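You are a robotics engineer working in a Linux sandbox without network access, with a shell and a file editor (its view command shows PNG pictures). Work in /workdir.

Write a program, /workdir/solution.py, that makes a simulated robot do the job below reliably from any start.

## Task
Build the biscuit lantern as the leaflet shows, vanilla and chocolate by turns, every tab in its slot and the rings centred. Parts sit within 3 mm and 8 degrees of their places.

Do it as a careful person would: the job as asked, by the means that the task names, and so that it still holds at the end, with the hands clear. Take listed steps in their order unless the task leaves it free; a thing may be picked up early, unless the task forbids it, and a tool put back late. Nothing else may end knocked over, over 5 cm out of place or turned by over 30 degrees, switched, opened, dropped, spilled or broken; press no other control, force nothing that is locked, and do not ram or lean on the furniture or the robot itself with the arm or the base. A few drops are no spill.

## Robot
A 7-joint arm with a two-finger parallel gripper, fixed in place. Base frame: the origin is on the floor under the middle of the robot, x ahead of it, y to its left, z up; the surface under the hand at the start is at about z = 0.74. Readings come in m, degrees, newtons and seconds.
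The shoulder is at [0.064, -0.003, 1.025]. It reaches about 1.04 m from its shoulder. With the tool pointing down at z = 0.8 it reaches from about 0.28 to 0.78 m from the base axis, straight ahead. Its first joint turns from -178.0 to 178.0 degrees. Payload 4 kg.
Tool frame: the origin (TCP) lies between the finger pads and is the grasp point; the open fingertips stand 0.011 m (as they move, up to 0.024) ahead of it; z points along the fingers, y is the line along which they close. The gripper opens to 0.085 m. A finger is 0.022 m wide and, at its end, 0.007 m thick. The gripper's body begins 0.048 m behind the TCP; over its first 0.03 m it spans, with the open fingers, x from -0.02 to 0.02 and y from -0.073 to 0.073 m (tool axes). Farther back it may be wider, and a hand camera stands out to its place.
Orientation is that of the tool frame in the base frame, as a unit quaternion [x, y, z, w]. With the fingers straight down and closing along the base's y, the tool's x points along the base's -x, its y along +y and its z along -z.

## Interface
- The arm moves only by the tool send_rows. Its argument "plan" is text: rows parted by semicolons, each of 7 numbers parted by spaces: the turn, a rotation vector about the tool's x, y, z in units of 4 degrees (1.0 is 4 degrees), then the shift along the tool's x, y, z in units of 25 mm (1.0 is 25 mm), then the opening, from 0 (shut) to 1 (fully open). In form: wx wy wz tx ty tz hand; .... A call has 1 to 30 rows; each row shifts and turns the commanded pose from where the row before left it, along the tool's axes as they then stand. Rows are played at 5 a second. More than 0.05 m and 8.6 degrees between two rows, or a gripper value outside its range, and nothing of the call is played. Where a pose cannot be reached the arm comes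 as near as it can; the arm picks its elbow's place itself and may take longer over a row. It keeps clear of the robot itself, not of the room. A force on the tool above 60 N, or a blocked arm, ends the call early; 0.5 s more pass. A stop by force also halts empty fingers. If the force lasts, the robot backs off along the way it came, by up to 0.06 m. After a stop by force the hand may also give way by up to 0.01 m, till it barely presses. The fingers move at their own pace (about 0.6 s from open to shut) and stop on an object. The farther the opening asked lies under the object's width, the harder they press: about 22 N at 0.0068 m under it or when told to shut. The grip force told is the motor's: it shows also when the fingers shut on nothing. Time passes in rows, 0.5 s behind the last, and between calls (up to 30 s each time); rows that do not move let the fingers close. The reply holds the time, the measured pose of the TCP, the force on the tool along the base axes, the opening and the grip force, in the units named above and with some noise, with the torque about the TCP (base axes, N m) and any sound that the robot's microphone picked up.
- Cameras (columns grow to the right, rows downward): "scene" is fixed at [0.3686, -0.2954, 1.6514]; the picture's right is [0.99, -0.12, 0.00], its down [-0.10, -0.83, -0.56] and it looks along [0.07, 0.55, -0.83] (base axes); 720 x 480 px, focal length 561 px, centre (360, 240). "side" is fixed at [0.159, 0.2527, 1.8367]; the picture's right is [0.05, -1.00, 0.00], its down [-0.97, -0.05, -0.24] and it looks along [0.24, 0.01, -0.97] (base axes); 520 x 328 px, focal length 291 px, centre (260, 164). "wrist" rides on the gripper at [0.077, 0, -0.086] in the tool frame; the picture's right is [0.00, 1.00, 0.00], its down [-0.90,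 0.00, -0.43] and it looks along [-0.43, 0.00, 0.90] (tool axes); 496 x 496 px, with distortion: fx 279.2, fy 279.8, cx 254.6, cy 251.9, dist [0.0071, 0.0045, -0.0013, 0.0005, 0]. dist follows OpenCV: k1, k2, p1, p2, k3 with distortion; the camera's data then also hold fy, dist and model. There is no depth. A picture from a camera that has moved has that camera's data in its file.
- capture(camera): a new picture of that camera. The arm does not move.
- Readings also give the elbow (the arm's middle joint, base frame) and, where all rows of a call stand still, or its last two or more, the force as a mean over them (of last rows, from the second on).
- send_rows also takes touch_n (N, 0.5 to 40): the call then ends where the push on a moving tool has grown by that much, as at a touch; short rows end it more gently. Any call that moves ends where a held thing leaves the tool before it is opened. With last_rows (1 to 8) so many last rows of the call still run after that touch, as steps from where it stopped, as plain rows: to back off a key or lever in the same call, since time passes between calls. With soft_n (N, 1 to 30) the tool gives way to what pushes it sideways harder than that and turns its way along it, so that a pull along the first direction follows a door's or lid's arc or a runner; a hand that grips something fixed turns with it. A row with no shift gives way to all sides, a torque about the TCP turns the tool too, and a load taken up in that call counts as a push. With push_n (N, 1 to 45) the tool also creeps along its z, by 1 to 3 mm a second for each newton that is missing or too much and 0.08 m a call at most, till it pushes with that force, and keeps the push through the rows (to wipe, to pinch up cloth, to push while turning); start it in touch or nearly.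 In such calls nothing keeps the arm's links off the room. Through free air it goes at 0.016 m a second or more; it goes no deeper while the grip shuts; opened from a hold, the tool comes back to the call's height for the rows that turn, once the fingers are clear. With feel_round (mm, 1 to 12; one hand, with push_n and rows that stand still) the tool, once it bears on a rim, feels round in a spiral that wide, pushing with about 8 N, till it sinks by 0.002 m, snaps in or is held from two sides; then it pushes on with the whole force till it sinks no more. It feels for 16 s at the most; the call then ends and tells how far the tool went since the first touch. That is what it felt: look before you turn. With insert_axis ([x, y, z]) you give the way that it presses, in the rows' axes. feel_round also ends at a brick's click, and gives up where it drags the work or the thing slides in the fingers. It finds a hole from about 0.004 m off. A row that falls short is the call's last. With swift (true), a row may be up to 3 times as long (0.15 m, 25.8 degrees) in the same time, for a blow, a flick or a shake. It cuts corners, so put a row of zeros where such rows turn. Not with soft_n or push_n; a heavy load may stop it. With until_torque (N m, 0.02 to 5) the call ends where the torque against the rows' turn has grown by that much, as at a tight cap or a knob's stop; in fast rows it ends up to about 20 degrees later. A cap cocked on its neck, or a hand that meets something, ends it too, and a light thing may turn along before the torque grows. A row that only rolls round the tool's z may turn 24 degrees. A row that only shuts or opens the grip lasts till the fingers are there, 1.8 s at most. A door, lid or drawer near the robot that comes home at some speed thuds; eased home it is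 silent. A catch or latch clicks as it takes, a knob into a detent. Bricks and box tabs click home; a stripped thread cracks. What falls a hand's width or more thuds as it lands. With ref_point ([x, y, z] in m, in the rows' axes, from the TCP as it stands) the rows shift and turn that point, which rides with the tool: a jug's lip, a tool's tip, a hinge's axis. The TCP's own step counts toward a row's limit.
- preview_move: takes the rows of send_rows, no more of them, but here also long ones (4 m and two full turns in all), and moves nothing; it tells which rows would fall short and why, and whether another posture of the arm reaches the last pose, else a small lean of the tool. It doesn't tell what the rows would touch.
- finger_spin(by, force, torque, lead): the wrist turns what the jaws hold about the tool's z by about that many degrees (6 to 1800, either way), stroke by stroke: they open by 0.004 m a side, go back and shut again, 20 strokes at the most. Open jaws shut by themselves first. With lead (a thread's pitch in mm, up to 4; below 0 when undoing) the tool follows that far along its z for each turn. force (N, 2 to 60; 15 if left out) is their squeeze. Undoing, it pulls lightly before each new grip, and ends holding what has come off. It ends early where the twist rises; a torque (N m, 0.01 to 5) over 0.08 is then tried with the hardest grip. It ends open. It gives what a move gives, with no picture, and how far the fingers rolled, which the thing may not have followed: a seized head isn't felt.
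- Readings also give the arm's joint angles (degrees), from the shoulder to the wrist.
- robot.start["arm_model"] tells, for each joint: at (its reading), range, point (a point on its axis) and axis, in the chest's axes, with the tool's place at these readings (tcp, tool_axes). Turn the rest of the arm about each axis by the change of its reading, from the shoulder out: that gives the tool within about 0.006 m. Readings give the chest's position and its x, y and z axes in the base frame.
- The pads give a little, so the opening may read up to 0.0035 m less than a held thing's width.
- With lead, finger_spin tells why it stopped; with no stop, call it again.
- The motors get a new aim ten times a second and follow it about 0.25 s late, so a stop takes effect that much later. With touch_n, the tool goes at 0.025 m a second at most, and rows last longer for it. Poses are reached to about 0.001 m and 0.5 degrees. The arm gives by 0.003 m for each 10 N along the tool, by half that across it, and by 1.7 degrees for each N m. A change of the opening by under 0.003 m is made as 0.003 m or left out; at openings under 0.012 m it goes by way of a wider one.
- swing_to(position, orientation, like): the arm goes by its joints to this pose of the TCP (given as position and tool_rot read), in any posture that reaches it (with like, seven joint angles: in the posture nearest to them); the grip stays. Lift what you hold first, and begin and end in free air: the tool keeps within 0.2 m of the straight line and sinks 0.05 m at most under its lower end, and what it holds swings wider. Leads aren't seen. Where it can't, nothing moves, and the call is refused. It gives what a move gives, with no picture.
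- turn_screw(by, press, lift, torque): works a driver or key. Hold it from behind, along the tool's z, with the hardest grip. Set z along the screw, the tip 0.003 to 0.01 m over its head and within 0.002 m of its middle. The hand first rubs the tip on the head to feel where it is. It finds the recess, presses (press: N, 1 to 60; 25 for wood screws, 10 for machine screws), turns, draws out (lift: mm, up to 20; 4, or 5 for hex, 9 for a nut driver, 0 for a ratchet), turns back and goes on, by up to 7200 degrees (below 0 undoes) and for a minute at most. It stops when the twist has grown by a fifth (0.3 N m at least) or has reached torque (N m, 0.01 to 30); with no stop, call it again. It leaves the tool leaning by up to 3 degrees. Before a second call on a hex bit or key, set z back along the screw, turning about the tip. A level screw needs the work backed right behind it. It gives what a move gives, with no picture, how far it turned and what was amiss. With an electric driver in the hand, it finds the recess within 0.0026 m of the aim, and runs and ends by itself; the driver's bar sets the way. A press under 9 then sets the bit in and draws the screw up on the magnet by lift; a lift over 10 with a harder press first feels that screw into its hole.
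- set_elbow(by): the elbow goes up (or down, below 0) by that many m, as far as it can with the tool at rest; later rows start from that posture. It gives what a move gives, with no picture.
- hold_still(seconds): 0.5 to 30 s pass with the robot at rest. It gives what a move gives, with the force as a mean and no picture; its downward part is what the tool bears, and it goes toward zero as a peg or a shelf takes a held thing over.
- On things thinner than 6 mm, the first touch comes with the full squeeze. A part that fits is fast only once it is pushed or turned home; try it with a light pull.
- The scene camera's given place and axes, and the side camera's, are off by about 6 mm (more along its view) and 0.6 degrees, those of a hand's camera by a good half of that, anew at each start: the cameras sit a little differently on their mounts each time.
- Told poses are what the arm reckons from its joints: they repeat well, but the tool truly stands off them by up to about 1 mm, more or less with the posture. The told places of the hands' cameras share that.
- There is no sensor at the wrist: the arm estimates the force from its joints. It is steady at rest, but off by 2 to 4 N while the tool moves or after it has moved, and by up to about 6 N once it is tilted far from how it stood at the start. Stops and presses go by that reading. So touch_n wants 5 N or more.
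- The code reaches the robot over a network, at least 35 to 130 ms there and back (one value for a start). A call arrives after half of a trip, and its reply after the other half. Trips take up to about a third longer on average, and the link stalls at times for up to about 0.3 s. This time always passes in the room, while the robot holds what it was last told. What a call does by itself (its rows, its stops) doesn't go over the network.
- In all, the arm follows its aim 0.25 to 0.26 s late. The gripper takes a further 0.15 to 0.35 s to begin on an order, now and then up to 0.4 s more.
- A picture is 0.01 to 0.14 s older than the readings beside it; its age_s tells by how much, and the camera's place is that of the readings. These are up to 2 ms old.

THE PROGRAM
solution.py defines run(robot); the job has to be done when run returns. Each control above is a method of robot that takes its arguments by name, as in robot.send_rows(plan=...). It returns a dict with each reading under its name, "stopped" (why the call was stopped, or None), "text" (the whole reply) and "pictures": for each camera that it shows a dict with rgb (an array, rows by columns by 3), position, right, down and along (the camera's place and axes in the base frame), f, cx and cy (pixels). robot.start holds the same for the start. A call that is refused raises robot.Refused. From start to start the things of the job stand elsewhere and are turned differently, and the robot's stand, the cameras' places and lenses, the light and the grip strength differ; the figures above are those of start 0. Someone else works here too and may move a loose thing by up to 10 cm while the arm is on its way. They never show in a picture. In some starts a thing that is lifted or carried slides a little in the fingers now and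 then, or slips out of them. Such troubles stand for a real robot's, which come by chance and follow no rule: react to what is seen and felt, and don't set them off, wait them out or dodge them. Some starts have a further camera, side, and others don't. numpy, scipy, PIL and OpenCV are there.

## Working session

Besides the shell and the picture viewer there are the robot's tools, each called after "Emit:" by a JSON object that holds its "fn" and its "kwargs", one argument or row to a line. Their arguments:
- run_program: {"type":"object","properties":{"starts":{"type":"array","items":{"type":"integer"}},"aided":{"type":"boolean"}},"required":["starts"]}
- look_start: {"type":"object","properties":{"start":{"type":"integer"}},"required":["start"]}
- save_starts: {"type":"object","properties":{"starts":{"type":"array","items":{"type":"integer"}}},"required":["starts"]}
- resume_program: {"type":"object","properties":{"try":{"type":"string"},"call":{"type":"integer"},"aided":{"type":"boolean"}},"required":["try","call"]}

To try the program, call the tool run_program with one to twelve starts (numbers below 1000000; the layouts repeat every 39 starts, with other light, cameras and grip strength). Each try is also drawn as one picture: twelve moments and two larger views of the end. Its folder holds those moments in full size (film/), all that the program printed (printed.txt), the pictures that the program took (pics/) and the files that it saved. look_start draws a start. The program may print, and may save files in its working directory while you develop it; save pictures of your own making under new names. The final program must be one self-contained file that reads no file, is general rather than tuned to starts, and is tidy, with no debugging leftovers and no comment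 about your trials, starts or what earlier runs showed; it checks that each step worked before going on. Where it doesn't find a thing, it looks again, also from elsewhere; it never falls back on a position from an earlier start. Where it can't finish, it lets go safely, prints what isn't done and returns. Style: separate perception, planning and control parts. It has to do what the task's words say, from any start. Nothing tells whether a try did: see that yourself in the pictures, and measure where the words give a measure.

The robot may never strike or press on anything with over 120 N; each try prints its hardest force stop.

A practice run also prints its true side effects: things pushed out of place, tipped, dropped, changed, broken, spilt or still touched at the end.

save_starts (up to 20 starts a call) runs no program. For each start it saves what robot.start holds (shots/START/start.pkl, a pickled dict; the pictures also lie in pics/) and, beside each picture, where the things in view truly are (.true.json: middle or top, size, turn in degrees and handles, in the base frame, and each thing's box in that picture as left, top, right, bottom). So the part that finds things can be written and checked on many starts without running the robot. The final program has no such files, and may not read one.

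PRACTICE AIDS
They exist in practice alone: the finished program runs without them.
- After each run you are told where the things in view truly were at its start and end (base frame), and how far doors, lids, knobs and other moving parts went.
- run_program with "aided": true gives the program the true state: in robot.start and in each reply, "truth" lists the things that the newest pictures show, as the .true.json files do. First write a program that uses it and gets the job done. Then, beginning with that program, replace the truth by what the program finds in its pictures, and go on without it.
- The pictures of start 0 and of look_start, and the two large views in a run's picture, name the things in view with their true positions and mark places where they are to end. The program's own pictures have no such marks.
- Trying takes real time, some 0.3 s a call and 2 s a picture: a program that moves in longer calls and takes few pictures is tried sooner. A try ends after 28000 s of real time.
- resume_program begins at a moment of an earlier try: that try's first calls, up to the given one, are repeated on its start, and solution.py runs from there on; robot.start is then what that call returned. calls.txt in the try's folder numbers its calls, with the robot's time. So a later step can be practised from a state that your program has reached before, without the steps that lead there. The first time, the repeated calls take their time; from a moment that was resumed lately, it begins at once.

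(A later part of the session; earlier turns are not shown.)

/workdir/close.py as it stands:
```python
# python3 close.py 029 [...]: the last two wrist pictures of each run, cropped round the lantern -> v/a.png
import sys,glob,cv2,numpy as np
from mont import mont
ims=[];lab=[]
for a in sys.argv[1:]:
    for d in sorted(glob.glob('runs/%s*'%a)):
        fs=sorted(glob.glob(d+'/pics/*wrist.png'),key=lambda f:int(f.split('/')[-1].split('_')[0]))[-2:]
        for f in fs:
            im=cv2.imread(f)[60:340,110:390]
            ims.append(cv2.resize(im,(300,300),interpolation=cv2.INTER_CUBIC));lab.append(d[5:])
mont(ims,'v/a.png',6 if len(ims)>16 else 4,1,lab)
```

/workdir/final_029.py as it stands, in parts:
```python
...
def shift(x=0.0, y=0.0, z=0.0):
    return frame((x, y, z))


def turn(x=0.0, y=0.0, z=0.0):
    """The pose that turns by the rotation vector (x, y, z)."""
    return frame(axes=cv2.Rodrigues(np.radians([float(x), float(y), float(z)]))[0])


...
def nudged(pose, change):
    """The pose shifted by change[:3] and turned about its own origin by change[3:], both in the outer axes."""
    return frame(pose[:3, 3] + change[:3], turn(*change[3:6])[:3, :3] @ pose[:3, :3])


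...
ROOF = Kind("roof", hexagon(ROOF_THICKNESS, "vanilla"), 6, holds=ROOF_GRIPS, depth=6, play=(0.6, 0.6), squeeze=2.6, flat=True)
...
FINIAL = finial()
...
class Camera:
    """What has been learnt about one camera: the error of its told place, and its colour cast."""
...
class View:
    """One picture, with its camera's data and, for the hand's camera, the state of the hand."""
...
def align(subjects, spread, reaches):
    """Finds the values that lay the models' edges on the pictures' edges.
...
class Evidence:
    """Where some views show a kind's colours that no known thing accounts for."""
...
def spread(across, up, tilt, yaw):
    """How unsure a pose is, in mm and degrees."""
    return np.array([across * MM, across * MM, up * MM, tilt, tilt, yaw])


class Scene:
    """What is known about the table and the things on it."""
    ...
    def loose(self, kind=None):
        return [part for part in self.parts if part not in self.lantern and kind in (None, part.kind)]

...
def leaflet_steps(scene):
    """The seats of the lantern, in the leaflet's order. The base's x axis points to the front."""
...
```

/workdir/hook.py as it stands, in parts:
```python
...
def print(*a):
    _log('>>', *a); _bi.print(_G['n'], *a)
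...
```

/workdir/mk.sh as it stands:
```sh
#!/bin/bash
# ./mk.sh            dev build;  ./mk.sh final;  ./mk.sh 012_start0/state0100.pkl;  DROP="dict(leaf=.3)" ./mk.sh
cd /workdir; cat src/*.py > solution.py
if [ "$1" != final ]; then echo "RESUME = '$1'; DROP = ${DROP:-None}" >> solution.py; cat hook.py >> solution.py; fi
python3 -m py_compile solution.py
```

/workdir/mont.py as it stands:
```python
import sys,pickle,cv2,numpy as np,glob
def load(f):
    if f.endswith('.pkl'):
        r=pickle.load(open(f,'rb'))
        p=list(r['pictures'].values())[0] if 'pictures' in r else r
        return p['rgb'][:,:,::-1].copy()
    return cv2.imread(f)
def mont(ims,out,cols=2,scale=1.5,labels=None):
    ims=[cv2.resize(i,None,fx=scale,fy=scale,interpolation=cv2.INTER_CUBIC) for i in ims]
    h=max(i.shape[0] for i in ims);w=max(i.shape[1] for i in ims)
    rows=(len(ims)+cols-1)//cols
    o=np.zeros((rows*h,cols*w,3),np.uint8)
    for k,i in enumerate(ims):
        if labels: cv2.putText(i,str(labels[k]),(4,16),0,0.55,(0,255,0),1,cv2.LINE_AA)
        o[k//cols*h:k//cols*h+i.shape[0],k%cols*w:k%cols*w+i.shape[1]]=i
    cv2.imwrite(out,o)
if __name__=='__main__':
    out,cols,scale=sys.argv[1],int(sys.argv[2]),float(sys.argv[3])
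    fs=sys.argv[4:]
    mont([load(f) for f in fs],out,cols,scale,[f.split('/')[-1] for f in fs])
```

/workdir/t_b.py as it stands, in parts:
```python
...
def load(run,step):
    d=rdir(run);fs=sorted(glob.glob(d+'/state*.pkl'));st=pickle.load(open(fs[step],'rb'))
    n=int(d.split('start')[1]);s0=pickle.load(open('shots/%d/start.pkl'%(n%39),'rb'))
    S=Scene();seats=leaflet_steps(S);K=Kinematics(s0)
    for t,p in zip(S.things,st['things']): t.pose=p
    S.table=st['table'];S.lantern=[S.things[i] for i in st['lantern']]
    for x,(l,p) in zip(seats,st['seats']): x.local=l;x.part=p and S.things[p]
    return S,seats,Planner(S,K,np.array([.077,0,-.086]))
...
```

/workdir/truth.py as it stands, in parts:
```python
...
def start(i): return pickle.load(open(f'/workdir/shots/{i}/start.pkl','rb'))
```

```bash
cd /workdir; cat > solution.py <<'EOF'
def run(robot):
    print(robot.start["text"][:900])
    robot.capture(camera="wrist")
    raise SystemExit
EOF
python3 - <<'EOF'
import json,glob,cv2
from mont import mont
fs=sorted(glob.glob('runs/033_start142/pics/*wrist.png'),key=lambda f:int(f.split('/')[-1].split('_')[0]))[-26:-8]
mont([cv2.imread(f)[100:400,100:400] for f in fs],'v/a.png',6,0.9,[f.split('/')[-1][:4] for f in fs])
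EOF
```

```text
(no output)
```

Emit:
{"fn": "resume_program", "kwargs": {
  "try": "032_start136",
  "call": 372
}}

```text
start 136: the program ran to its end; ended at 586 s after 1 calls; force stops 0; side effects: lantern roof is still touched; picture: runs/034_start136/film.png
truly, at the start (base frame, m): vanilla window biscuit middle [0.53, -0.305, 0.799], turned -90.0 degrees; chocolate leaf biscuit middle [0.395, -0.305, 0.775], turned -90.0 degrees; chocolate window biscuit middle [0.465, -0.305, 0.799], turned -90.0 degrees; vanilla leaf biscuit middle [0.335, -0.305, 0.775], turned -90.0 degrees; vanilla window biscuit middle [0.53, -0.39, 0.799], turned -90.0 degrees; chocolate leaf biscuit middle [0.395, -0.39, 0.775], turned -90.0 degrees; chocolate window biscuit middle [0.465, -0.39, 0.799], turned -90.0 degrees; vanilla leaf biscuit middle [0.335, -0.39, 0.775], turned -90.0 degrees; vanilla window biscuit middle [0.53, -0.475, 0.799], turned -90.0 degrees; chocolate leaf biscuit middle [0.395, -0.475, 0.775], turned -90.0 degrees; chocolate window biscuit middle [0.465, -0.475, 0.799], turned -90.0 degrees; vanilla leaf biscuit middle [0.335, -0.475, 0.775], turned -90.0 degrees; battery candle middle [0.27, -0.309, 0.774], turned 176.0 degrees; roof biscuit middle [0.276, 0.105, 0.757], turned -64.0 degrees; largest ring biscuit middle [0.516, 0.109, 0.755], turned 49.0 degrees; large ring biscuit middle [0.496, 0.23, 0.755], turned 25.0 degrees
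truly, at the end (base frame, m): vanilla window biscuit middle [0.372, -0.1, 0.801], turned -90.0 degrees; chocolate leaf biscuit middle [0.395, -0.305, 0.775], turned -90.0 degrees; chocolate window biscuit middle [0.396, -0.142, 0.801], turned -30.0 degrees; vanilla leaf biscuit middle [0.335, -0.305, 0.775], turned -90.0 degrees; vanilla window biscuit middle [0.444, -0.141, 0.801], turned 30.0 degrees; chocolate leaf biscuit middle [0.395, -0.39, 0.775], turned -90.0 degrees; chocolate window biscuit middle [0.467, -0.1, 0.801], turned -90.0 degrees; vanilla leaf biscuit middle [0.335, -0.39, 0.775], turned -90.0 degrees; vanilla window biscuit middle [0.444, -0.058, 0.801], turned -30.0 degrees; chocolate leaf biscuit middle [0.395, -0.475, 0.775], turned -90.0 degrees; chocolate window biscuit middle [0.397, -0.058, 0.801], turned 30.0 degrees; vanilla leaf biscuit middle [0.335, -0.475, 0.775], turned -90.0 degrees; battery candle middle [0.419, -0.099, 0.776], turned -170.0 degrees; roof biscuit middle [0.417, -0.165, 0.879], turned -39.0 degrees; largest ring biscuit middle [0.516, 0.109, 0.755], turned 49.0 degrees; large ring biscuit middle [0.496, 0.23, 0.755], turned 25.0 degrees
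clock: 586.1
position: [0.4558, -0.1712, 0.9042]
tool_rot: [0.763, 0.647, -0.012, -0.003]
contact_force: [-1.3, -1.0, -0.8]
wrist_torque: [0.18, -0.35, 0.09]
grip_width: 0.0456
grasp_force: 1.6
joint angles: [-23.6, 26.1, -1.1, 100.8, 1.9, 54.0, 102.1]
elbow: [0.2278, -0.0788, 1.403]
chest position: [0.0001, 0.0001, 1.025]
chest axes: [[1.0, 0.0, 0.0], [0.0, 1.0, 0.0], [0.0, 0.0, 1.0]]
stopped: the held thing left the tool; the commanded pose is now the measured one
```

```bash
cd /workdir; ./mk.sh final; md5sum solution.py
```

```text
7d5531536d50a798f7c81291d83d6a0e  solution.py
```

View /workdir/v/a.png

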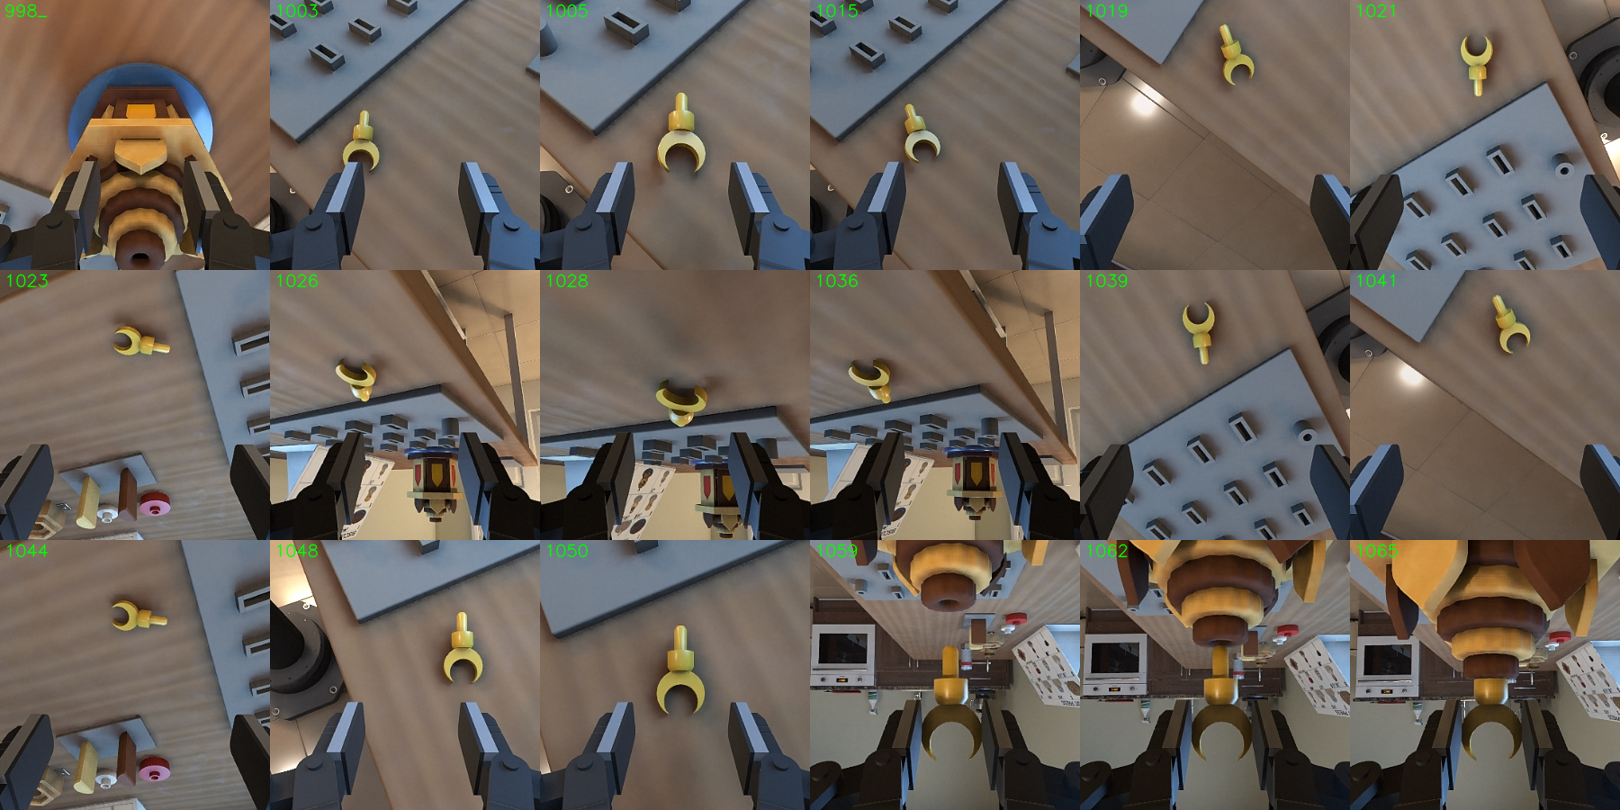

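Emit:
{"fn": "run_program", "kwargs": {
  "starts": [144,146,147,148,150,152,153,154]
}}

```text
start 144: the program ran to its end; ended at 1310 s after 905 calls; force stops 0; side effects: none; picture: runs/035_start144/film.png
truly, at the start (base frame, m): vanilla window biscuit middle [0.617, 0.263, 0.799], turned -42.0 degrees; chocolate leaf biscuit middle [0.527, 0.162, 0.775], turned -42.0 degrees; chocolate window biscuit middle [0.573, 0.214, 0.799], turned -42.0 degrees; vanilla leaf biscuit middle [0.487, 0.118, 0.775], turned -42.0 degrees; vanilla window biscuit middle [0.68, 0.206, 0.799], turned -42.0 degrees; chocolate leaf biscuit middle [0.59, 0.106, 0.775], turned -42.0 degrees; chocolate window biscuit middle [0.637, 0.158, 0.799], turned -42.0 degrees; vanilla leaf biscuit middle [0.55, 0.061, 0.775], turned -42.0 degrees; vanilla window biscuit middle [0.743, 0.15, 0.799], turned -42.0 degrees; chocolate leaf biscuit middle [0.653, 0.049, 0.775], turned -42.0 degrees; chocolate window biscuit middle [0.7, 0.101, 0.799], turned -42.0 degrees; vanilla leaf biscuit middle [0.613, 0.004, 0.775], turned -42.0 degrees; battery candle middle [0.406, 0.071, 0.774], turned 163.0 degrees; roof biscuit middle [0.168, 0.371, 0.757], turned 101.0 degrees; largest ring biscuit middle [0.315, 0.523, 0.755], turned -33.0 degrees; large ring biscuit middle [0.209, 0.654, 0.755], turned -45.0 degrees
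truly, at the end (base frame, m): vanilla window biscuit middle [0.369, 0.299, 0.801], turned -45.0 degrees; chocolate leaf biscuit middle [0.449, 0.321, 0.871], turned -106.0 degrees; chocolate window biscuit middle [0.415, 0.286, 0.801], turned -165.0 degrees; vanilla leaf biscuit middle [0.415, 0.287, 0.871], turned -166.0 degrees; vanilla window biscuit middle [0.449, 0.32, 0.801], turned -105.0 degrees; chocolate leaf biscuit middle [0.369, 0.299, 0.871], turned -46.0 degrees; chocolate window biscuit middle [0.437, 0.367, 0.801], turned 135.0 degrees; vanilla leaf biscuit middle [0.436, 0.367, 0.871], turned -45.0 degrees; vanilla window biscuit middle [0.391, 0.379, 0.801], turned 15.0 degrees; chocolate leaf biscuit middle [0.39, 0.379, 0.871], turned 15.0 degrees; chocolate window biscuit middle [0.356, 0.345, 0.801], turned 75.0 degrees; vanilla leaf biscuit middle [0.356, 0.345, 0.871], turned 75.0 degrees; battery candle middle [0.403, 0.331, 0.776], turned -79.0 degrees; roof biscuit middle [0.403, 0.333, 0.851], turned -165.0 degrees; largest ring biscuit middle [0.403, 0.333, 0.863], turned -45.0 degrees; large ring biscuit middle [0.403, 0.333, 0.874], turned -67.0 degrees

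start 146: the program ran to its end; ended at 1499 s after 1006 calls; force stops 0; side effects: none; picture: runs/035_start146/film.png
truly, at the start (base frame, m): vanilla window biscuit middle [0.697, 0.265, 0.799], turned -45.0 degrees; chocolate leaf biscuit middle [0.601, 0.17, 0.775], turned -45.0 degrees; chocolate window biscuit middle [0.651, 0.219, 0.799], turned -45.0 degrees; vanilla leaf biscuit middle [0.559, 0.127, 0.775], turned -45.0 degrees; vanilla window biscuit middle [0.757, 0.205, 0.799], turned -45.0 degrees; chocolate leaf biscuit middle [0.661, 0.11, 0.775], turned -45.0 degrees; chocolate window biscuit middle [0.711, 0.159, 0.799], turned -45.0 degrees; vanilla leaf biscuit middle [0.619, 0.067, 0.775], turned -45.0 degrees; vanilla window biscuit middle [0.817, 0.145, 0.799], turned -45.0 degrees; chocolate leaf biscuit middle [0.721, 0.049, 0.775], turned -45.0 degrees; chocolate window biscuit middle [0.771, 0.099, 0.799], turned -45.0 degrees; vanilla leaf biscuit middle [0.679, 0.007, 0.775], turned -45.0 degrees; battery candle middle [0.621, -0.061, 0.774], turned 84.0 degrees; roof biscuit middle [0.247, 0.384, 0.757], turned -7.0 degrees; largest ring biscuit middle [0.411, 0.561, 0.755], turned 22.0 degrees; large ring biscuit middle [0.308, 0.634, 0.755], turned -96.0 degrees
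truly, at the end (base frame, m): vanilla window biscuit middle [0.44, 0.299, 0.801], turned -45.0 degrees; chocolate leaf biscuit middle [0.44, 0.299, 0.871], turned -45.0 degrees; chocolate window biscuit middle [0.486, 0.287, 0.801], turned -165.0 degrees; vanilla leaf biscuit middle [0.486, 0.286, 0.871], turned 15.0 degrees; vanilla window biscuit middle [0.521, 0.32, 0.801], turned 75.0 degrees; chocolate leaf biscuit middle [0.52, 0.321, 0.871], turned -105.0 degrees; chocolate window biscuit middle [0.508, 0.367, 0.801], turned -45.0 degrees; vanilla leaf biscuit middle [0.508, 0.367, 0.871], turned -45.0 degrees; vanilla window biscuit middle [0.461, 0.378, 0.801], turned 15.0 degrees; chocolate leaf biscuit middle [0.462, 0.38, 0.871], turned 16.0 degrees; chocolate window biscuit middle [0.428, 0.345, 0.801], turned 75.0 degrees; vanilla leaf biscuit middle [0.428, 0.345, 0.871], turned -105.0 degrees; battery candle middle [0.473, 0.332, 0.776], turned -2.0 degrees; roof biscuit middle [0.474, 0.333, 0.851], turned -45.0 degrees; largest ring biscuit middle [0.474, 0.333, 0.863], turned -113.0 degrees; large ring biscuit middle [0.474, 0.333, 0.874], turned -45.0 degrees

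start 147: the program ran to its end; ended at 1683 s after 1206 calls; force stops 0; side effects: none; picture: runs/035_start147/film.png
truly, at the start (base frame, m): vanilla window biscuit middle [0.556, -0.098, 0.799], turned -88.0 degrees; chocolate leaf biscuit middle [0.422, -0.102, 0.775], turned -88.0 degrees; chocolate window biscuit middle [0.492, -0.1, 0.799], turned -88.0 degrees; vanilla leaf biscuit middle [0.362, -0.104, 0.775], turned -88.0 degrees; vanilla window biscuit middle [0.559, -0.183, 0.799], turned -88.0 degrees; chocolate leaf biscuit middle [0.424, -0.187, 0.775], turned -88.0 degrees; chocolate window biscuit middle [0.494, -0.185, 0.799], turned -88.0 degrees; vanilla leaf biscuit middle [0.364, -0.189, 0.775], turned -88.0 degrees; vanilla window biscuit middle [0.561, -0.268, 0.799], turned -88.0 degrees; chocolate leaf biscuit middle [0.426, -0.272, 0.775], turned -88.0 degrees; chocolate window biscuit middle [0.496, -0.27, 0.799], turned -88.0 degrees; vanilla leaf biscuit middle [0.366, -0.274, 0.775], turned -88.0 degrees; battery candle middle [0.336, -0.033, 0.769], turned 134.0 degrees; roof biscuit middle [0.329, 0.337, 0.757], turned -28.0 degrees; largest ring biscuit middle [0.56, 0.249, 0.755], turned 168.0 degrees; large ring biscuit middle [0.594, 0.428, 0.755], turned -117.0 degrees
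truly, at the end (base frame, m): vanilla window biscuit middle [0.422, 0.1, 0.801], turned -90.0 degrees; chocolate leaf biscuit middle [0.496, 0.142, 0.871], turned -30.0 degrees; chocolate window biscuit middle [0.446, 0.058, 0.801], turned 150.0 degrees; vanilla leaf biscuit middle [0.447, 0.143, 0.871], turned 30.0 degrees; vanilla window biscuit middle [0.494, 0.058, 0.801], turned -151.0 degrees; chocolate leaf biscuit middle [0.422, 0.101, 0.872], turned -91.0 degrees; chocolate window biscuit middle [0.519, 0.1, 0.801], turned -90.0 degrees; vanilla leaf biscuit middle [0.519, 0.101, 0.871], turned -90.0 degrees; vanilla window biscuit middle [0.494, 0.142, 0.801], turned 150.0 degrees; chocolate leaf biscuit middle [0.494, 0.059, 0.871], turned 29.0 degrees; chocolate window biscuit middle [0.447, 0.142, 0.801], turned -150.0 degrees; vanilla leaf biscuit middle [0.447, 0.059, 0.872], turned -30.0 degrees; battery candle middle [0.47, 0.1, 0.776], turned -126.0 degrees; roof biscuit middle [0.471, 0.101, 0.851], turned -90.0 degrees; largest ring biscuit middle [0.471, 0.099, 0.863], turned 68.0 degrees; large ring biscuit middle [0.47, 0.1, 0.874], turned -158.0 degrees
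Trying again: the smallest ring was not where it was seen.
Trying again: the chocolate leaf does not go into its seat.

start 148: the program ran to its end; ended at 1942 s after 1218 calls; force stops 0; side effects: none; picture: runs/035_start148/film.png
truly, at the start (base frame, m): vanilla window biscuit middle [0.607, 0.411, 0.799], turned -47.0 degrees; chocolate leaf biscuit middle [0.508, 0.319, 0.775], turned -47.0 degrees; chocolate window biscuit middle [0.559, 0.367, 0.799], turned -47.0 degrees; vanilla leaf biscuit middle [0.464, 0.279, 0.775], turned -47.0 degrees; vanilla window biscuit middle [0.665, 0.349, 0.799], turned -47.0 degrees; chocolate leaf biscuit middle [0.566, 0.257, 0.775], turned -47.0 degrees; chocolate window biscuit middle [0.617, 0.305, 0.799], turned -47.0 degrees; vanilla leaf biscuit middle [0.522, 0.216, 0.775], turned -47.0 degrees; vanilla window biscuit middle [0.722, 0.287, 0.799], turned -47.0 degrees; chocolate leaf biscuit middle [0.624, 0.195, 0.775], turned -47.0 degrees; chocolate window biscuit middle [0.675, 0.242, 0.799], turned -47.0 degrees; vanilla leaf biscuit middle [0.58, 0.154, 0.775], turned -47.0 degrees; battery candle middle [0.356, 0.237, 0.769], turned -56.0 degrees; roof biscuit middle [0.191, 0.517, 0.757], turned -150.0 degrees; largest ring biscuit middle [0.318, 0.668, 0.755], turned -46.0 degrees; large ring biscuit middle [0.214, 0.783, 0.755], turned -46.0 degrees
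truly, at the end (base frame, m): vanilla window biscuit middle [0.369, 0.44, 0.801], turned -45.0 degrees; chocolate leaf biscuit middle [0.368, 0.44, 0.871], turned -45.0 degrees; chocolate window biscuit middle [0.415, 0.427, 0.801], turned -165.0 degrees; vanilla leaf biscuit middle [0.415, 0.427, 0.871], turned 15.0 degrees; vanilla window biscuit middle [0.449, 0.461, 0.801], turned 75.0 degrees; chocolate leaf biscuit middle [0.449, 0.461, 0.871], turned -105.0 degrees; chocolate window biscuit middle [0.437, 0.507, 0.801], turned 135.0 degrees; vanilla leaf biscuit middle [0.437, 0.507, 0.871], turned -45.0 degrees; vanilla window biscuit middle [0.391, 0.52, 0.801], turned 15.0 degrees; chocolate leaf biscuit middle [0.39, 0.521, 0.871], turned 15.0 degrees; chocolate window biscuit middle [0.356, 0.486, 0.801], turned -105.0 degrees; vanilla leaf biscuit middle [0.357, 0.487, 0.871], turned 75.0 degrees; battery candle middle [0.404, 0.474, 0.776], turned 88.0 degrees; roof biscuit middle [0.403, 0.474, 0.851], turned 135.0 degrees; largest ring biscuit middle [0.404, 0.474, 0.863], turned 0.0 degrees; large ring biscuit middle [0.403, 0.473, 0.874], turned 23.0 degrees
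Trying again: the small ring slipped out of the fingers.
Trying again: the finial slipped out of the fingers.
Trying again: the finial slipped out of the fingers.
Trying again: the finial slipped out of the fingers.
Trying again: there was no room to take the finial.
Trying again: the finial lies otherwise than it seemed.

start 150: the program ran to its end; ended at 1354 s after 949 calls; force stops 0; side effects: none; picture: runs/035_start150/film.png
truly, at the start (base frame, m): vanilla window biscuit middle [0.507, -0.101, 0.799], turned -88.0 degrees; chocolate leaf biscuit middle [0.372, -0.107, 0.775], turned -88.0 degrees; chocolate window biscuit middle [0.442, -0.104, 0.799], turned -88.0 degrees; vanilla leaf biscuit middle [0.312, -0.109, 0.775], turned -88.0 degrees; vanilla window biscuit middle [0.51, -0.186, 0.799], turned -88.0 degrees; chocolate leaf biscuit middle [0.376, -0.192, 0.775], turned -88.0 degrees; chocolate window biscuit middle [0.445, -0.189, 0.799], turned -88.0 degrees; vanilla leaf biscuit middle [0.316, -0.194, 0.775], turned -88.0 degrees; vanilla window biscuit middle [0.514, -0.271, 0.799], turned -88.0 degrees; chocolate leaf biscuit middle [0.379, -0.277, 0.775], turned -88.0 degrees; chocolate window biscuit middle [0.449, -0.274, 0.799], turned -88.0 degrees; vanilla leaf biscuit middle [0.319, -0.279, 0.775], turned -88.0 degrees; battery candle middle [0.341, -0.035, 0.769], turned 81.0 degrees; roof biscuit middle [0.277, 0.347, 0.757], turned -79.0 degrees; largest ring biscuit middle [0.496, 0.282, 0.755], turned 149.0 degrees; large ring biscuit middle [0.522, 0.475, 0.755], turned -92.0 degrees
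truly, at the end (base frame, m): vanilla window biscuit middle [0.372, 0.1, 0.801], turned -90.0 degrees; chocolate leaf biscuit middle [0.444, 0.142, 0.871], turned -30.0 degrees; chocolate window biscuit middle [0.396, 0.059, 0.801], turned 150.0 degrees; vanilla leaf biscuit middle [0.397, 0.142, 0.871], turned 30.0 degrees; vanilla window biscuit middle [0.444, 0.058, 0.801], turned -150.0 degrees; chocolate leaf biscuit middle [0.444, 0.059, 0.871], turned -150.0 degrees; chocolate window biscuit middle [0.468, 0.101, 0.801], turned 90.0 degrees; vanilla leaf biscuit middle [0.469, 0.101, 0.871], turned -90.0 degrees; vanilla window biscuit middle [0.444, 0.142, 0.801], turned 150.0 degrees; chocolate leaf biscuit middle [0.371, 0.101, 0.871], turned -90.0 degrees; chocolate window biscuit middle [0.396, 0.142, 0.801], turned 30.0 degrees; vanilla leaf biscuit middle [0.396, 0.059, 0.871], turned -30.0 degrees; battery candle middle [0.42, 0.101, 0.776], turned 102.0 degrees; roof biscuit middle [0.42, 0.101, 0.851], turned 90.0 degrees; largest ring biscuit middle [0.42, 0.1, 0.863], turned 135.0 degrees; large ring biscuit middle [0.42, 0.101, 0.874], turned -45.0 degrees

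start 152: the program ran to its end; ended at 1287 s after 868 calls; force stops 0; side effects: none; picture: runs/035_start152/film.png
truly, at the start (base frame, m): vanilla window biscuit middle [0.52, 0.351, 0.799], turned -40.0 degrees; chocolate leaf biscuit middle [0.432, 0.248, 0.775], turned -40.0 degrees; chocolate window biscuit middle [0.478, 0.301, 0.799], turned -40.0 degrees; vanilla leaf biscuit middle [0.393, 0.202, 0.775], turned -40.0 degrees; vanilla window biscuit middle [0.585, 0.296, 0.799], turned -40.0 degrees; chocolate leaf biscuit middle [0.497, 0.193, 0.775], turned -40.0 degrees; chocolate window biscuit middle [0.542, 0.246, 0.799], turned -40.0 degrees; vanilla leaf biscuit middle [0.458, 0.147, 0.775], turned -40.0 degrees; vanilla window biscuit middle [0.649, 0.24, 0.799], turned -40.0 degrees; chocolate leaf biscuit middle [0.562, 0.138, 0.775], turned -40.0 degrees; chocolate window biscuit middle [0.607, 0.191, 0.799], turned -40.0 degrees; vanilla leaf biscuit middle [0.523, 0.092, 0.775], turned -40.0 degrees; battery candle middle [0.386, 0.132, 0.774], turned 140.0 degrees; roof biscuit middle [0.063, 0.474, 0.757], turned 148.0 degrees; largest ring biscuit middle [0.272, 0.601, 0.755], turned -27.0 degrees; large ring biscuit middle [0.188, 0.738, 0.755], turned -45.0 degrees
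truly, at the end (base frame, m): vanilla window biscuit middle [0.299, 0.369, 0.801], turned -45.0 degrees; chocolate leaf biscuit middle [0.379, 0.39, 0.871], turned -106.0 degrees; chocolate window biscuit middle [0.345, 0.356, 0.801], turned -165.0 degrees; vanilla leaf biscuit middle [0.367, 0.437, 0.871], turned -45.0 degrees; vanilla window biscuit middle [0.379, 0.391, 0.801], turned -105.0 degrees; chocolate leaf biscuit middle [0.32, 0.45, 0.871], turned 15.0 degrees; chocolate window biscuit middle [0.366, 0.438, 0.801], turned -45.0 degrees; vanilla leaf biscuit middle [0.345, 0.357, 0.871], turned 15.0 degrees; vanilla window biscuit middle [0.32, 0.449, 0.801], turned -165.0 degrees; chocolate leaf biscuit middle [0.298, 0.369, 0.871], turned -45.0 degrees; chocolate window biscuit middle [0.286, 0.416, 0.801], turned -105.0 degrees; vanilla leaf biscuit middle [0.286, 0.416, 0.871], turned -105.0 degrees; battery candle middle [0.332, 0.402, 0.776], turned 127.0 degrees; roof biscuit middle [0.332, 0.403, 0.851], turned -105.0 degrees; largest ring biscuit middle [0.332, 0.403, 0.863], turned 45.0 degrees; large ring biscuit middle [0.333, 0.403, 0.874], turned 45.0 degrees

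start 153: the program ran to its end; ended at 1454 s after 1003 calls; force stops 0; side effects: none; picture: runs/035_start153/film.png
truly, at the start (base frame, m): vanilla window biscuit middle [0.58, -0.205, 0.799], turned -90.0 degrees; chocolate leaf biscuit middle [0.445, -0.205, 0.775], turned -90.0 degrees; chocolate window biscuit middle [0.515, -0.205, 0.799], turned -90.0 degrees; vanilla leaf biscuit middle [0.385, -0.205, 0.775], turned -90.0 degrees; vanilla window biscuit middle [0.58, -0.29, 0.799], turned -90.0 degrees; chocolate leaf biscuit middle [0.445, -0.29, 0.775], turned -90.0 degrees; chocolate window biscuit middle [0.515, -0.29, 0.799], turned -90.0 degrees; vanilla leaf biscuit middle [0.385, -0.29, 0.775], turned -90.0 degrees; vanilla window biscuit middle [0.58, -0.375, 0.799], turned -90.0 degrees; chocolate leaf biscuit middle [0.445, -0.375, 0.775], turned -90.0 degrees; chocolate window biscuit middle [0.515, -0.375, 0.799], turned -90.0 degrees; vanilla leaf biscuit middle [0.385, -0.375, 0.775], turned -90.0 degrees; battery candle middle [0.307, -0.448, 0.769], turned -129.0 degrees; roof biscuit middle [0.401, 0.182, 0.757], turned -172.0 degrees; largest ring biscuit middle [0.569, 0.151, 0.755], turned -10.0 degrees; large ring biscuit middle [0.616, 0.316, 0.755], turned -173.0 degrees
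truly, at the end (base frame, m): vanilla window biscuit middle [0.422, 0.0, 0.801], turned -90.0 degrees; chocolate leaf biscuit middle [0.494, -0.041, 0.871], turned -151.0 degrees; chocolate window biscuit middle [0.447, -0.041, 0.801], turned 150.0 degrees; vanilla leaf biscuit middle [0.518, -0.001, 0.871], turned -91.0 degrees; vanilla window biscuit middle [0.494, -0.042, 0.801], turned -150.0 degrees; chocolate leaf biscuit middle [0.495, 0.041, 0.871], turned -30.0 degrees; chocolate window biscuit middle [0.519, 0.0, 0.801], turned 90.0 degrees; vanilla leaf biscuit middle [0.447, 0.041, 0.871], turned -150.0 degrees; vanilla window biscuit middle [0.494, 0.042, 0.801], turned -30.0 degrees; chocolate leaf biscuit middle [0.423, 0.0, 0.871], turned -90.0 degrees; chocolate window biscuit middle [0.446, 0.042, 0.801], turned 30.0 degrees; vanilla leaf biscuit middle [0.447, -0.042, 0.871], turned -30.0 degrees; battery candle middle [0.47, -0.001, 0.776], turned 177.0 degrees; roof biscuit middle [0.47, 0.0, 0.851], turned 30.0 degrees; largest ring biscuit middle [0.47, 0.0, 0.863], turned 89.0 degrees; large ring biscuit middle [0.47, -0.001, 0.874], turned 45.0 degrees

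start 154: the program ran to its end; ended at 1465 s after 1015 calls; force stops 0; side effects: none; picture: runs/035_start154/film.png
truly, at the start (base frame, m): vanilla window biscuit middle [0.678, -0.15, 0.799], turned -93.0 degrees; chocolate leaf biscuit middle [0.543, -0.144, 0.775], turned -93.0 degrees; chocolate window biscuit middle [0.613, -0.147, 0.799], turned -93.0 degrees; vanilla leaf biscuit middle [0.483, -0.141, 0.775], turned -93.0 degrees; vanilla window biscuit middle [0.674, -0.235, 0.799], turned -93.0 degrees; chocolate leaf biscuit middle [0.539, -0.229, 0.775], turned -93.0 degrees; chocolate window biscuit middle [0.609, -0.232, 0.799], turned -93.0 degrees; vanilla leaf biscuit middle [0.479, -0.226, 0.775], turned -93.0 degrees; vanilla window biscuit middle [0.67, -0.32, 0.799], turned -93.0 degrees; chocolate leaf biscuit middle [0.535, -0.314, 0.775], turned -93.0 degrees; chocolate window biscuit middle [0.605, -0.317, 0.799], turned -93.0 degrees; vanilla leaf biscuit middle [0.475, -0.311, 0.775], turned -93.0 degrees; battery candle middle [0.537, -0.416, 0.758], turned -179.0 degrees; roof biscuit middle [0.425, 0.258, 0.757], turned -43.0 degrees; largest ring biscuit middle [0.688, 0.219, 0.755], turned -178.0 degrees; large ring biscuit middle [0.668, 0.37, 0.755], turned 71.0 degrees
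truly, at the end (base frame, m): vanilla window biscuit middle [0.522, 0.051, 0.801], turned -90.0 degrees; chocolate leaf biscuit middle [0.594, 0.01, 0.871], turned -150.0 degrees; chocolate window biscuit middle [0.546, 0.008, 0.801], turned 150.0 degrees; vanilla leaf biscuit middle [0.546, 0.092, 0.871], turned -150.0 degrees; vanilla window biscuit middle [0.595, 0.008, 0.801], turned -150.0 degrees; chocolate leaf biscuit middle [0.594, 0.092, 0.871], turned -29.0 degrees; chocolate window biscuit middle [0.619, 0.05, 0.801], turned -90.0 degrees; vanilla leaf biscuit middle [0.619, 0.051, 0.871], turned 90.0 degrees; vanilla window biscuit middle [0.594, 0.091, 0.801], turned 150.0 degrees; chocolate leaf biscuit middle [0.522, 0.05, 0.871], turned -90.0 degrees; chocolate window biscuit middle [0.546, 0.092, 0.801], turned -150.0 degrees; vanilla leaf biscuit middle [0.547, 0.009, 0.871], turned -29.0 degrees; battery candle middle [0.571, 0.05, 0.776], turned -129.0 degrees; roof biscuit middle [0.57, 0.05, 0.851], turned -90.0 degrees; largest ring biscuit middle [0.57, 0.05, 0.863], turned 158.0 degrees; large ring biscuit middle [0.57, 0.05, 0.874], turned -157.0 degrees
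```

```bash
cd /workdir; sed -i "s/(300,300)/(340,340)/" close.py; python3 close.py 035; python3 - <<'EOF'
import json,glob,cv2
from mont import mont
fs=sorted(glob.glob('runs/035_start148/pics/*wrist.png'),key=lambda f:int(f.split('/')[-1].split('_')[0]))
fs=[f for f in fs if int(f.split('/')[-1].split('_')[0])>1000]
print(len(fs))
mont([cv2.imread(f) for f in fs[::2][:48]],'v/b.png',8,0.42,[f.split('/')[-1][:4] for f in fs[::2][:48]])
EOF
```

```text
56
```

View /workdir/v/a.png

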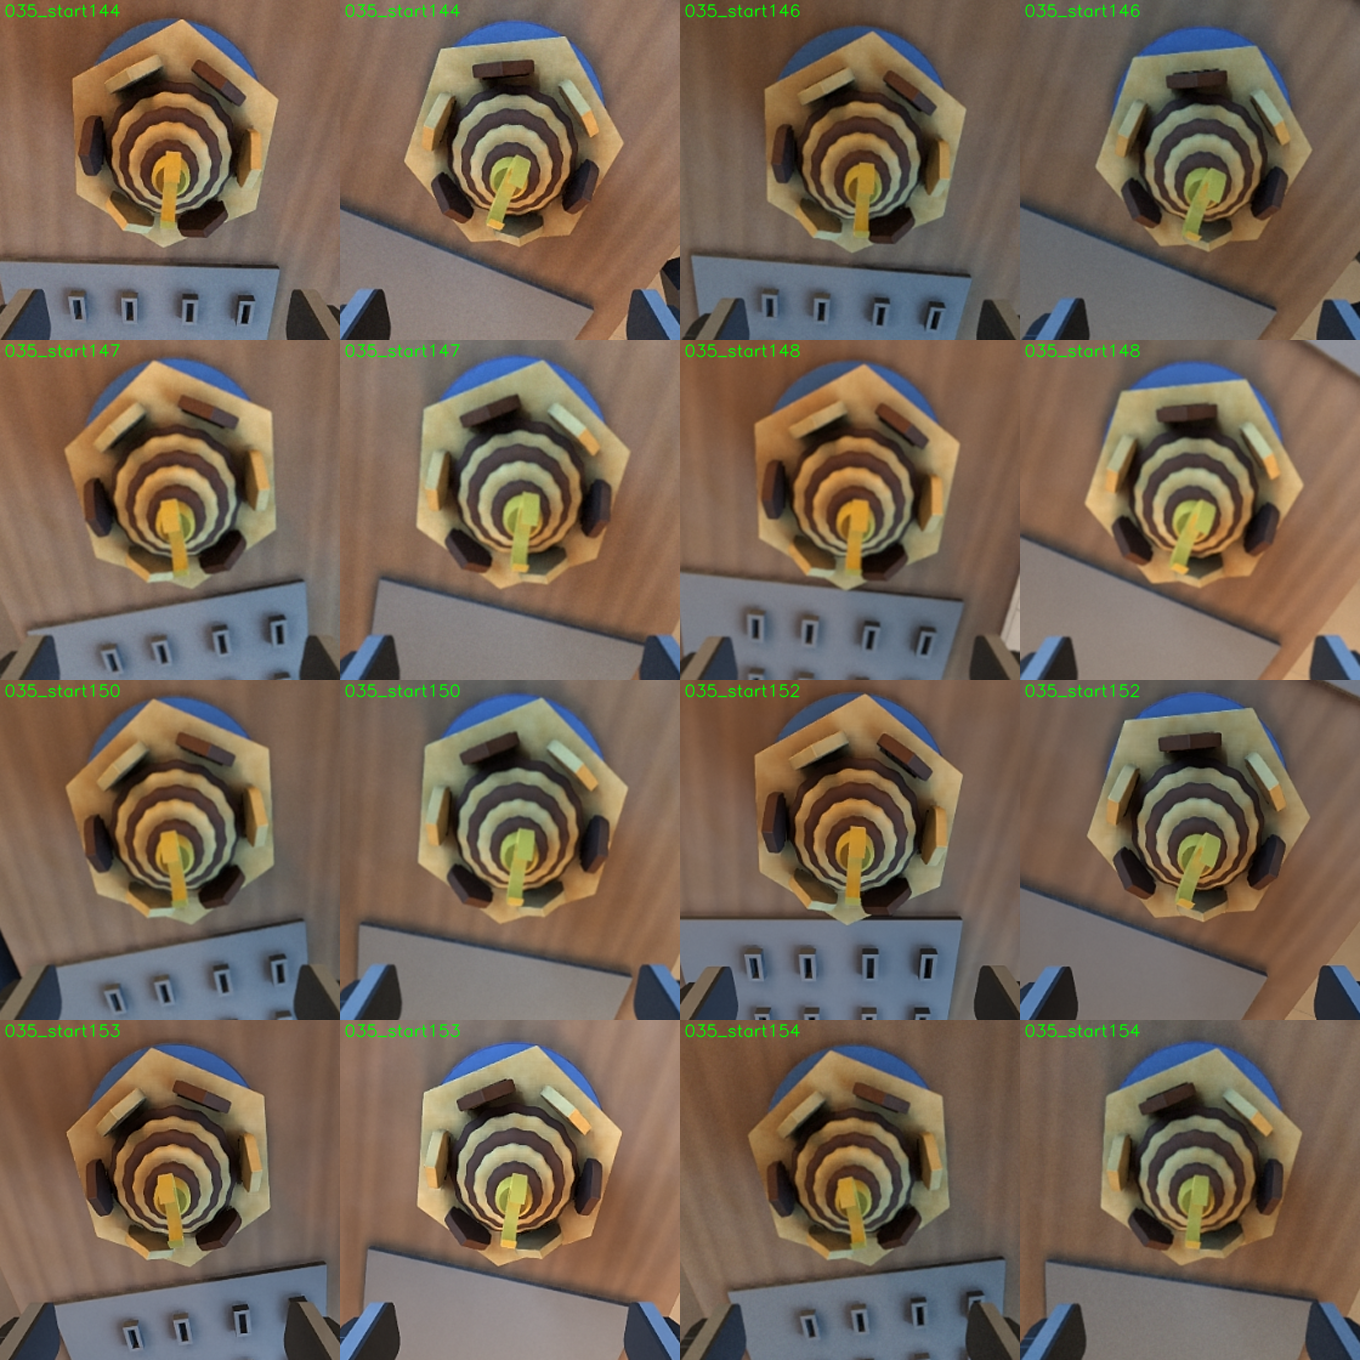

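View /workdir/v/b.png

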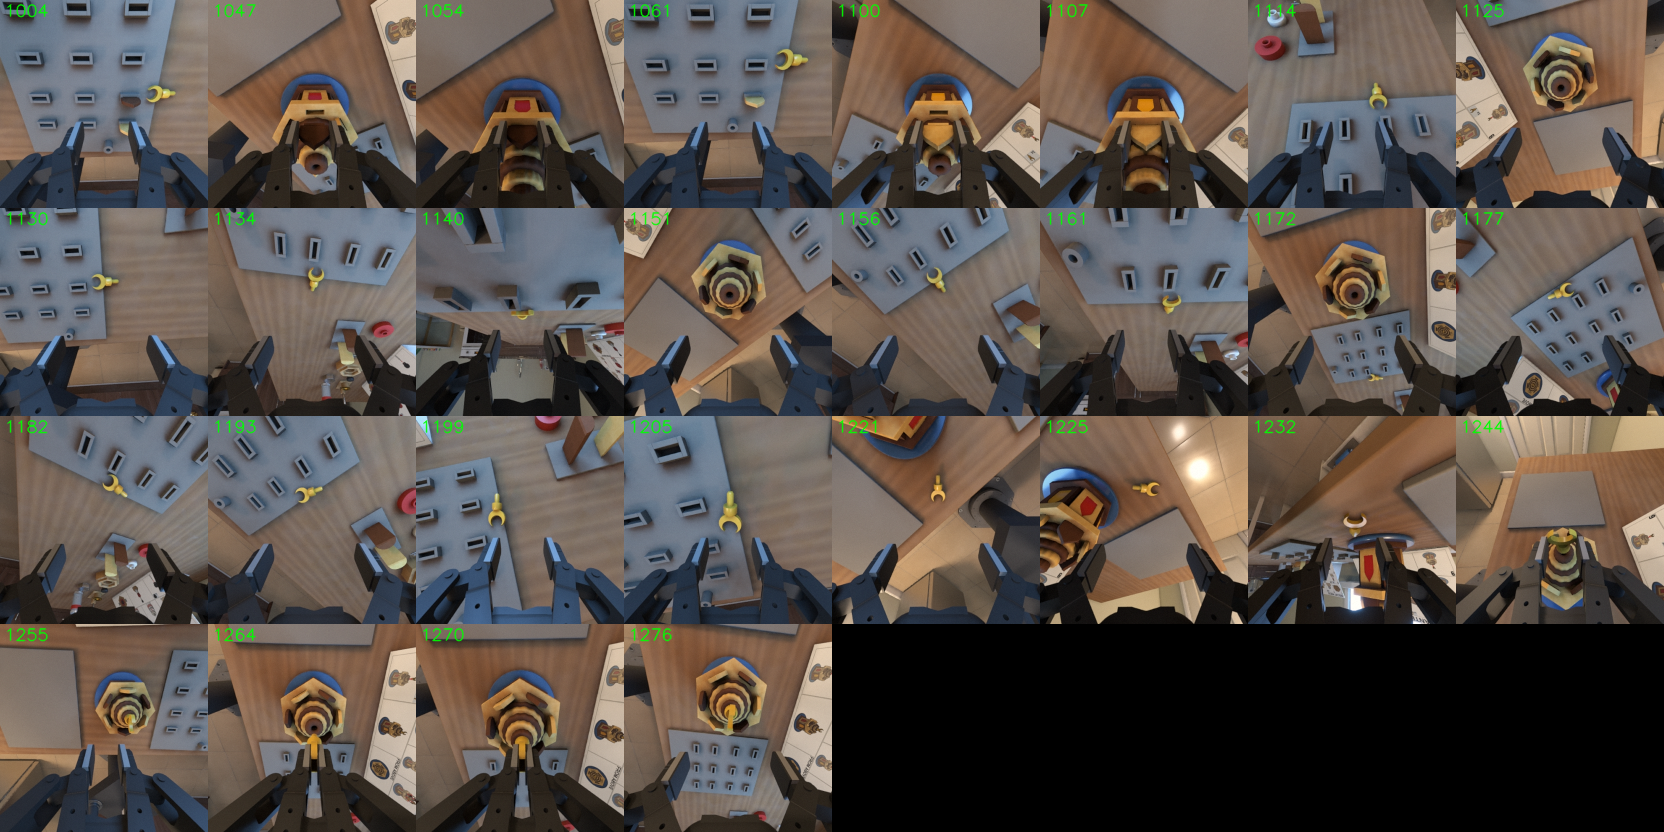

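```bash
cd /workdir; export OMP_NUM_THREADS=1; cat > measure.py <<'EOF'
import glob,json,cv2,numpy as np
import final_029 as S
from final_029 import *
worst={}
for d in sorted(sum([glob.glob('runs/%s_*'%k) for k in ('029','030','031','032','035')],[])):
    fs=sorted(glob.glob(d+'/pics/*wrist.json'),key=lambda f:int(f.split('/')[-1].split('_')[0]))[::-1]
    cam=Camera();views=[]
    for f in fs:
        j=json.load(open(f))
        if all(np.linalg.norm(v.told[:3,3]-j['position'])>0.02 for v in views):
            j['rgb']=cv2.imread(f[:-4]+'png')[:,:,::-1];views.append(View(j,cam))
        if len(views)==2: break
    # the point both cameras look at lies on the lantern's axis
    eye=views[0].told;best=None
    sc=Scene();sc.table=0.74;roof=sc.loose(ROOF)[0]
    ev=Evidence(ROOF,views,[])
    mid=np.mean([v.told[:3,3]+v.told[:3,2]*(v.told[2,3]-0.87)/-v.told[2,2] for v in views],0)
    seats=leaflet_steps(sc);crown=seats[8:]
    items=[(ROOF.shape,np.eye(4))]+[(s.kind.shape,s.local) for s in crown]
    def subj(p,its=items):
        return [(v,sh,p@l,[(a,p@b) for a,b in items if b is not l]) for v in views for sh,l in its]
    front=-135+0 if False else None
    for yaw in (180,225):
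        p0=shift(mid[0],mid[1],0.858)@turn(z=yaw)
        fit=align(lambda x:subj(nudged(p0,x),items[:1]+items[6:12]),spread(10,3,0.01,3),(25,15,8,5,3,2))
        if best is None or fit.support>best[0]: best=(fit.support,nudged(p0,fit.values))
    p0=best[1]
    def both(x):
        cam.correction=nudged(np.eye(4),x[:6]);return subj(nudged(p0,x[6:]),items[:1]+items[6:12])
    fit=align(both,np.r_[spread(4,4,.4,.4),spread(2,2,.01,1)],(8,5,3,2,2));both(fit.values);p=nudged(p0,fit.values[6:])
    out=[]
    for (sh,l),s in list(zip(items[1:],crown))[:5]+[(items[-1],crown[-1])]:
        fin=s.kind is FINIAL
        f2=align(lambda x:[(v,sh,nudged(p@l,x),[(a,p@b) for a,b in items if b is not l]) for v in views],spread(3,1 if fin else .2,2 if fin else .01,5),(8,5,3,2,2))
        off=np.hypot(*f2.values[:2])*1e3;out.append('%.1f'%off+('' if f2.support>.5 else '?'))
        worst[s.kind.name]=max(worst.get(s.kind.name,0),off)
        if fin:
            out.append('dz%.1f tilt%.1f yaw%.1f'%(f2.values[2]*1e3,np.hypot(*f2.values[3:5]),f2.values[5]))
    print(d[5:],'%.2f'%fit.support,*out)
print({k:round(float(v),1) for k,v in worst.items()})
EOF
python3 measure.py; md5sum solution.py final_029.py; python3 lint.py; grep -n -i -E "open\(|pickle|truth|runs/|debug|trial|todo|start [0-9]" solution.py; grep -n "print(" solution.py; wc -l solution.py
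```

```text
029_start80 0.75 0.4 0.4 0.6 0.7 0.7 0.4 dz-1.1 tilt0.8 yaw-0.9
029_start82 0.75 0.3 0.2 0.2 0.5 0.9 1.2 dz-0.2 tilt0.4 yaw-0.8
029_start88 0.83 0.5 0.2 1.5 0.2 0.4 0.4 dz-1.1 tilt0.7 yaw-0.7
029_start90 0.77 0.7 0.4 0.3 1.1 0.6 1.3 dz0.1 tilt0.7 yaw-1.5
029_start91 0.57 0.4 0.3 0.3 0.3 0.8 0.7 dz0.2 tilt0.5 yaw1.1
029_start96 0.42 2.8? 1.0? 1.1? 1.5? 2.5? 2.8? dz-0.4 tilt1.4 yaw1.1
030_start106 0.60 0.6 0.2 0.1 0.7 1.1 1.6 dz-0.2 tilt0.4 yaw0.0
030_start110 0.57 0.1 0.3 0.6 1.1 0.8 1.7 dz0.3 tilt0.6 yaw0.3
030_start112 0.83 0.3 0.8 0.3 0.2 0.1 0.4 dz-0.4 tilt0.5 yaw-1.2
030_start116 0.57 0.2 0.8 0.3 0.6 0.8 1.3 dz-0.3 tilt0.8 yaw-0.3
030_start117 0.73 0.3 0.6 0.4 0.6 0.5 0.6 dz-0.9 tilt0.4 yaw0.4
030_start118 0.75 0.4 0.2 0.5 0.4 0.5 0.6 dz-0.8 tilt0.4 yaw0.2
030_start120 0.80 0.7 0.4 0.3 0.0 1.5 0.7 dz-0.4 tilt0.5 yaw0.5
030_start99 0.59 0.3 0.2 0.2 0.4 1.1 1.9 dz-0.4 tilt0.3 yaw-0.6
031_start122 0.56 0.6 0.6 0.8 1.0 0.6 1.0 dz0.3 tilt0.3 yaw0.2
031_start123 0.63 0.4 0.1 0.8 0.3 0.3 0.4 dz-0.5 tilt0.5 yaw-1.0
031_start124 0.64 0.9 0.6 0.7 0.3 0.5 0.8 dz0.0 tilt0.5 yaw1.0
031_start125 0.82 0.3 0.6 0.3 0.1 0.7 0.5 dz-0.2 tilt0.3 yaw0.7
031_start126 0.52 0.3 0.7 0.2 0.2 1.0 1.3 dz-1.1 tilt0.1 yaw-0.1
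031_start128 0.55 0.8 0.3 0.1 0.3 0.7 0.7? dz-0.4 tilt0.5 yaw0.5
031_start131 0.80 0.6 0.3 0.5 0.1 0.5 0.4 dz0.0 tilt0.6 yaw1.8
031_start132 0.72 0.1 0.8 0.6 0.2 0.4 0.7 dz-0.8 tilt0.4 yaw-2.9
032_start133 0.77 0.4 0.3 0.2 0.2 0.5 0.4 dz-0.4 tilt0.1 yaw-0.6
032_start134 0.78 0.3 0.3 0.4 0.4 0.1 0.6 dz-0.4 tilt0.3 yaw0.3
032_start136 0.83 0.3 0.3 0.2 1.5 0.3 0.6 dz-0.9 tilt0.4 yaw-0.2
032_start137 0.79 0.0 0.6 0.3 0.9 0.4 0.6 dz-1.3 tilt0.3 yaw-0.3
032_start139 0.62 0.3 0.6 0.7 0.4 0.2 0.1 dz0.0 tilt0.3 yaw0.1
032_start140 0.77 0.2 0.6 0.3 0.8 0.8 1.6 dz-1.0 tilt0.5 yaw-1.0
032_start141 0.82 0.5 0.1 0.4 0.3 0.2 0.9 dz-1.2 tilt0.0 yaw1.3
032_start142 0.59 0.1 0.5 0.1 0.5 0.9 0.8 dz-0.4 tilt0.6 yaw-0.9
032_start143 0.80 0.4 0.3 0.4 0.3 0.7 0.3 dz-0.9 tilt0.3 yaw-0.1
035_start144 0.82 0.1 0.3 0.4 0.2 0.2 0.7 dz-0.2 tilt0.4 yaw-0.3
035_start146 0.64 0.2 0.2 0.5 0.6 0.5 0.6 dz-0.1 tilt0.4 yaw0.7
035_start147 0.79 1.7 1.1 1.6 1.1 1.1 1.6 dz-0.5 tilt0.7 yaw1.3
035_start148 0.74 0.9 0.4 0.3 0.3 0.8 1.0 dz-0.3 tilt1.0 yaw-1.6
035_start150 0.76 0.5 0.3 0.3 0.3 0.5 0.3 dz-0.4 tilt0.5 yaw0.9
035_start152 0.84 0.1 0.6 0.2 0.4 0.0 0.7 dz-0.7 tilt0.2 yaw0.3
035_start153 0.81 0.1 0.7 0.4 0.2 0.6 0.6 dz-1.1 tilt0.3 yaw-0.6
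035_start154 0.79 1.0 0.6 0.4 0.5 0.5 0.2 dz0.0 tilt0.1 yaw1.3
{'largest ring': 2.8, 'large ring': 1.1, 'middle ring': 1.6, 'small ring': 1.5, 'smallest ring': 2.5, 'finial': 2.8}
7d5531536d50a798f7c81291d83d6a0e  solution.py
7d5531536d50a798f7c81291d83d6a0e  final_029.py
unused run
undefined set()
nodoc []
2184:            print(f"Trying again: {mishap}.")
2281:        print(f"Not done: {trouble}. Not in place: {', '.join(missing) or 'all parts'}.")
2282 solution.py
```

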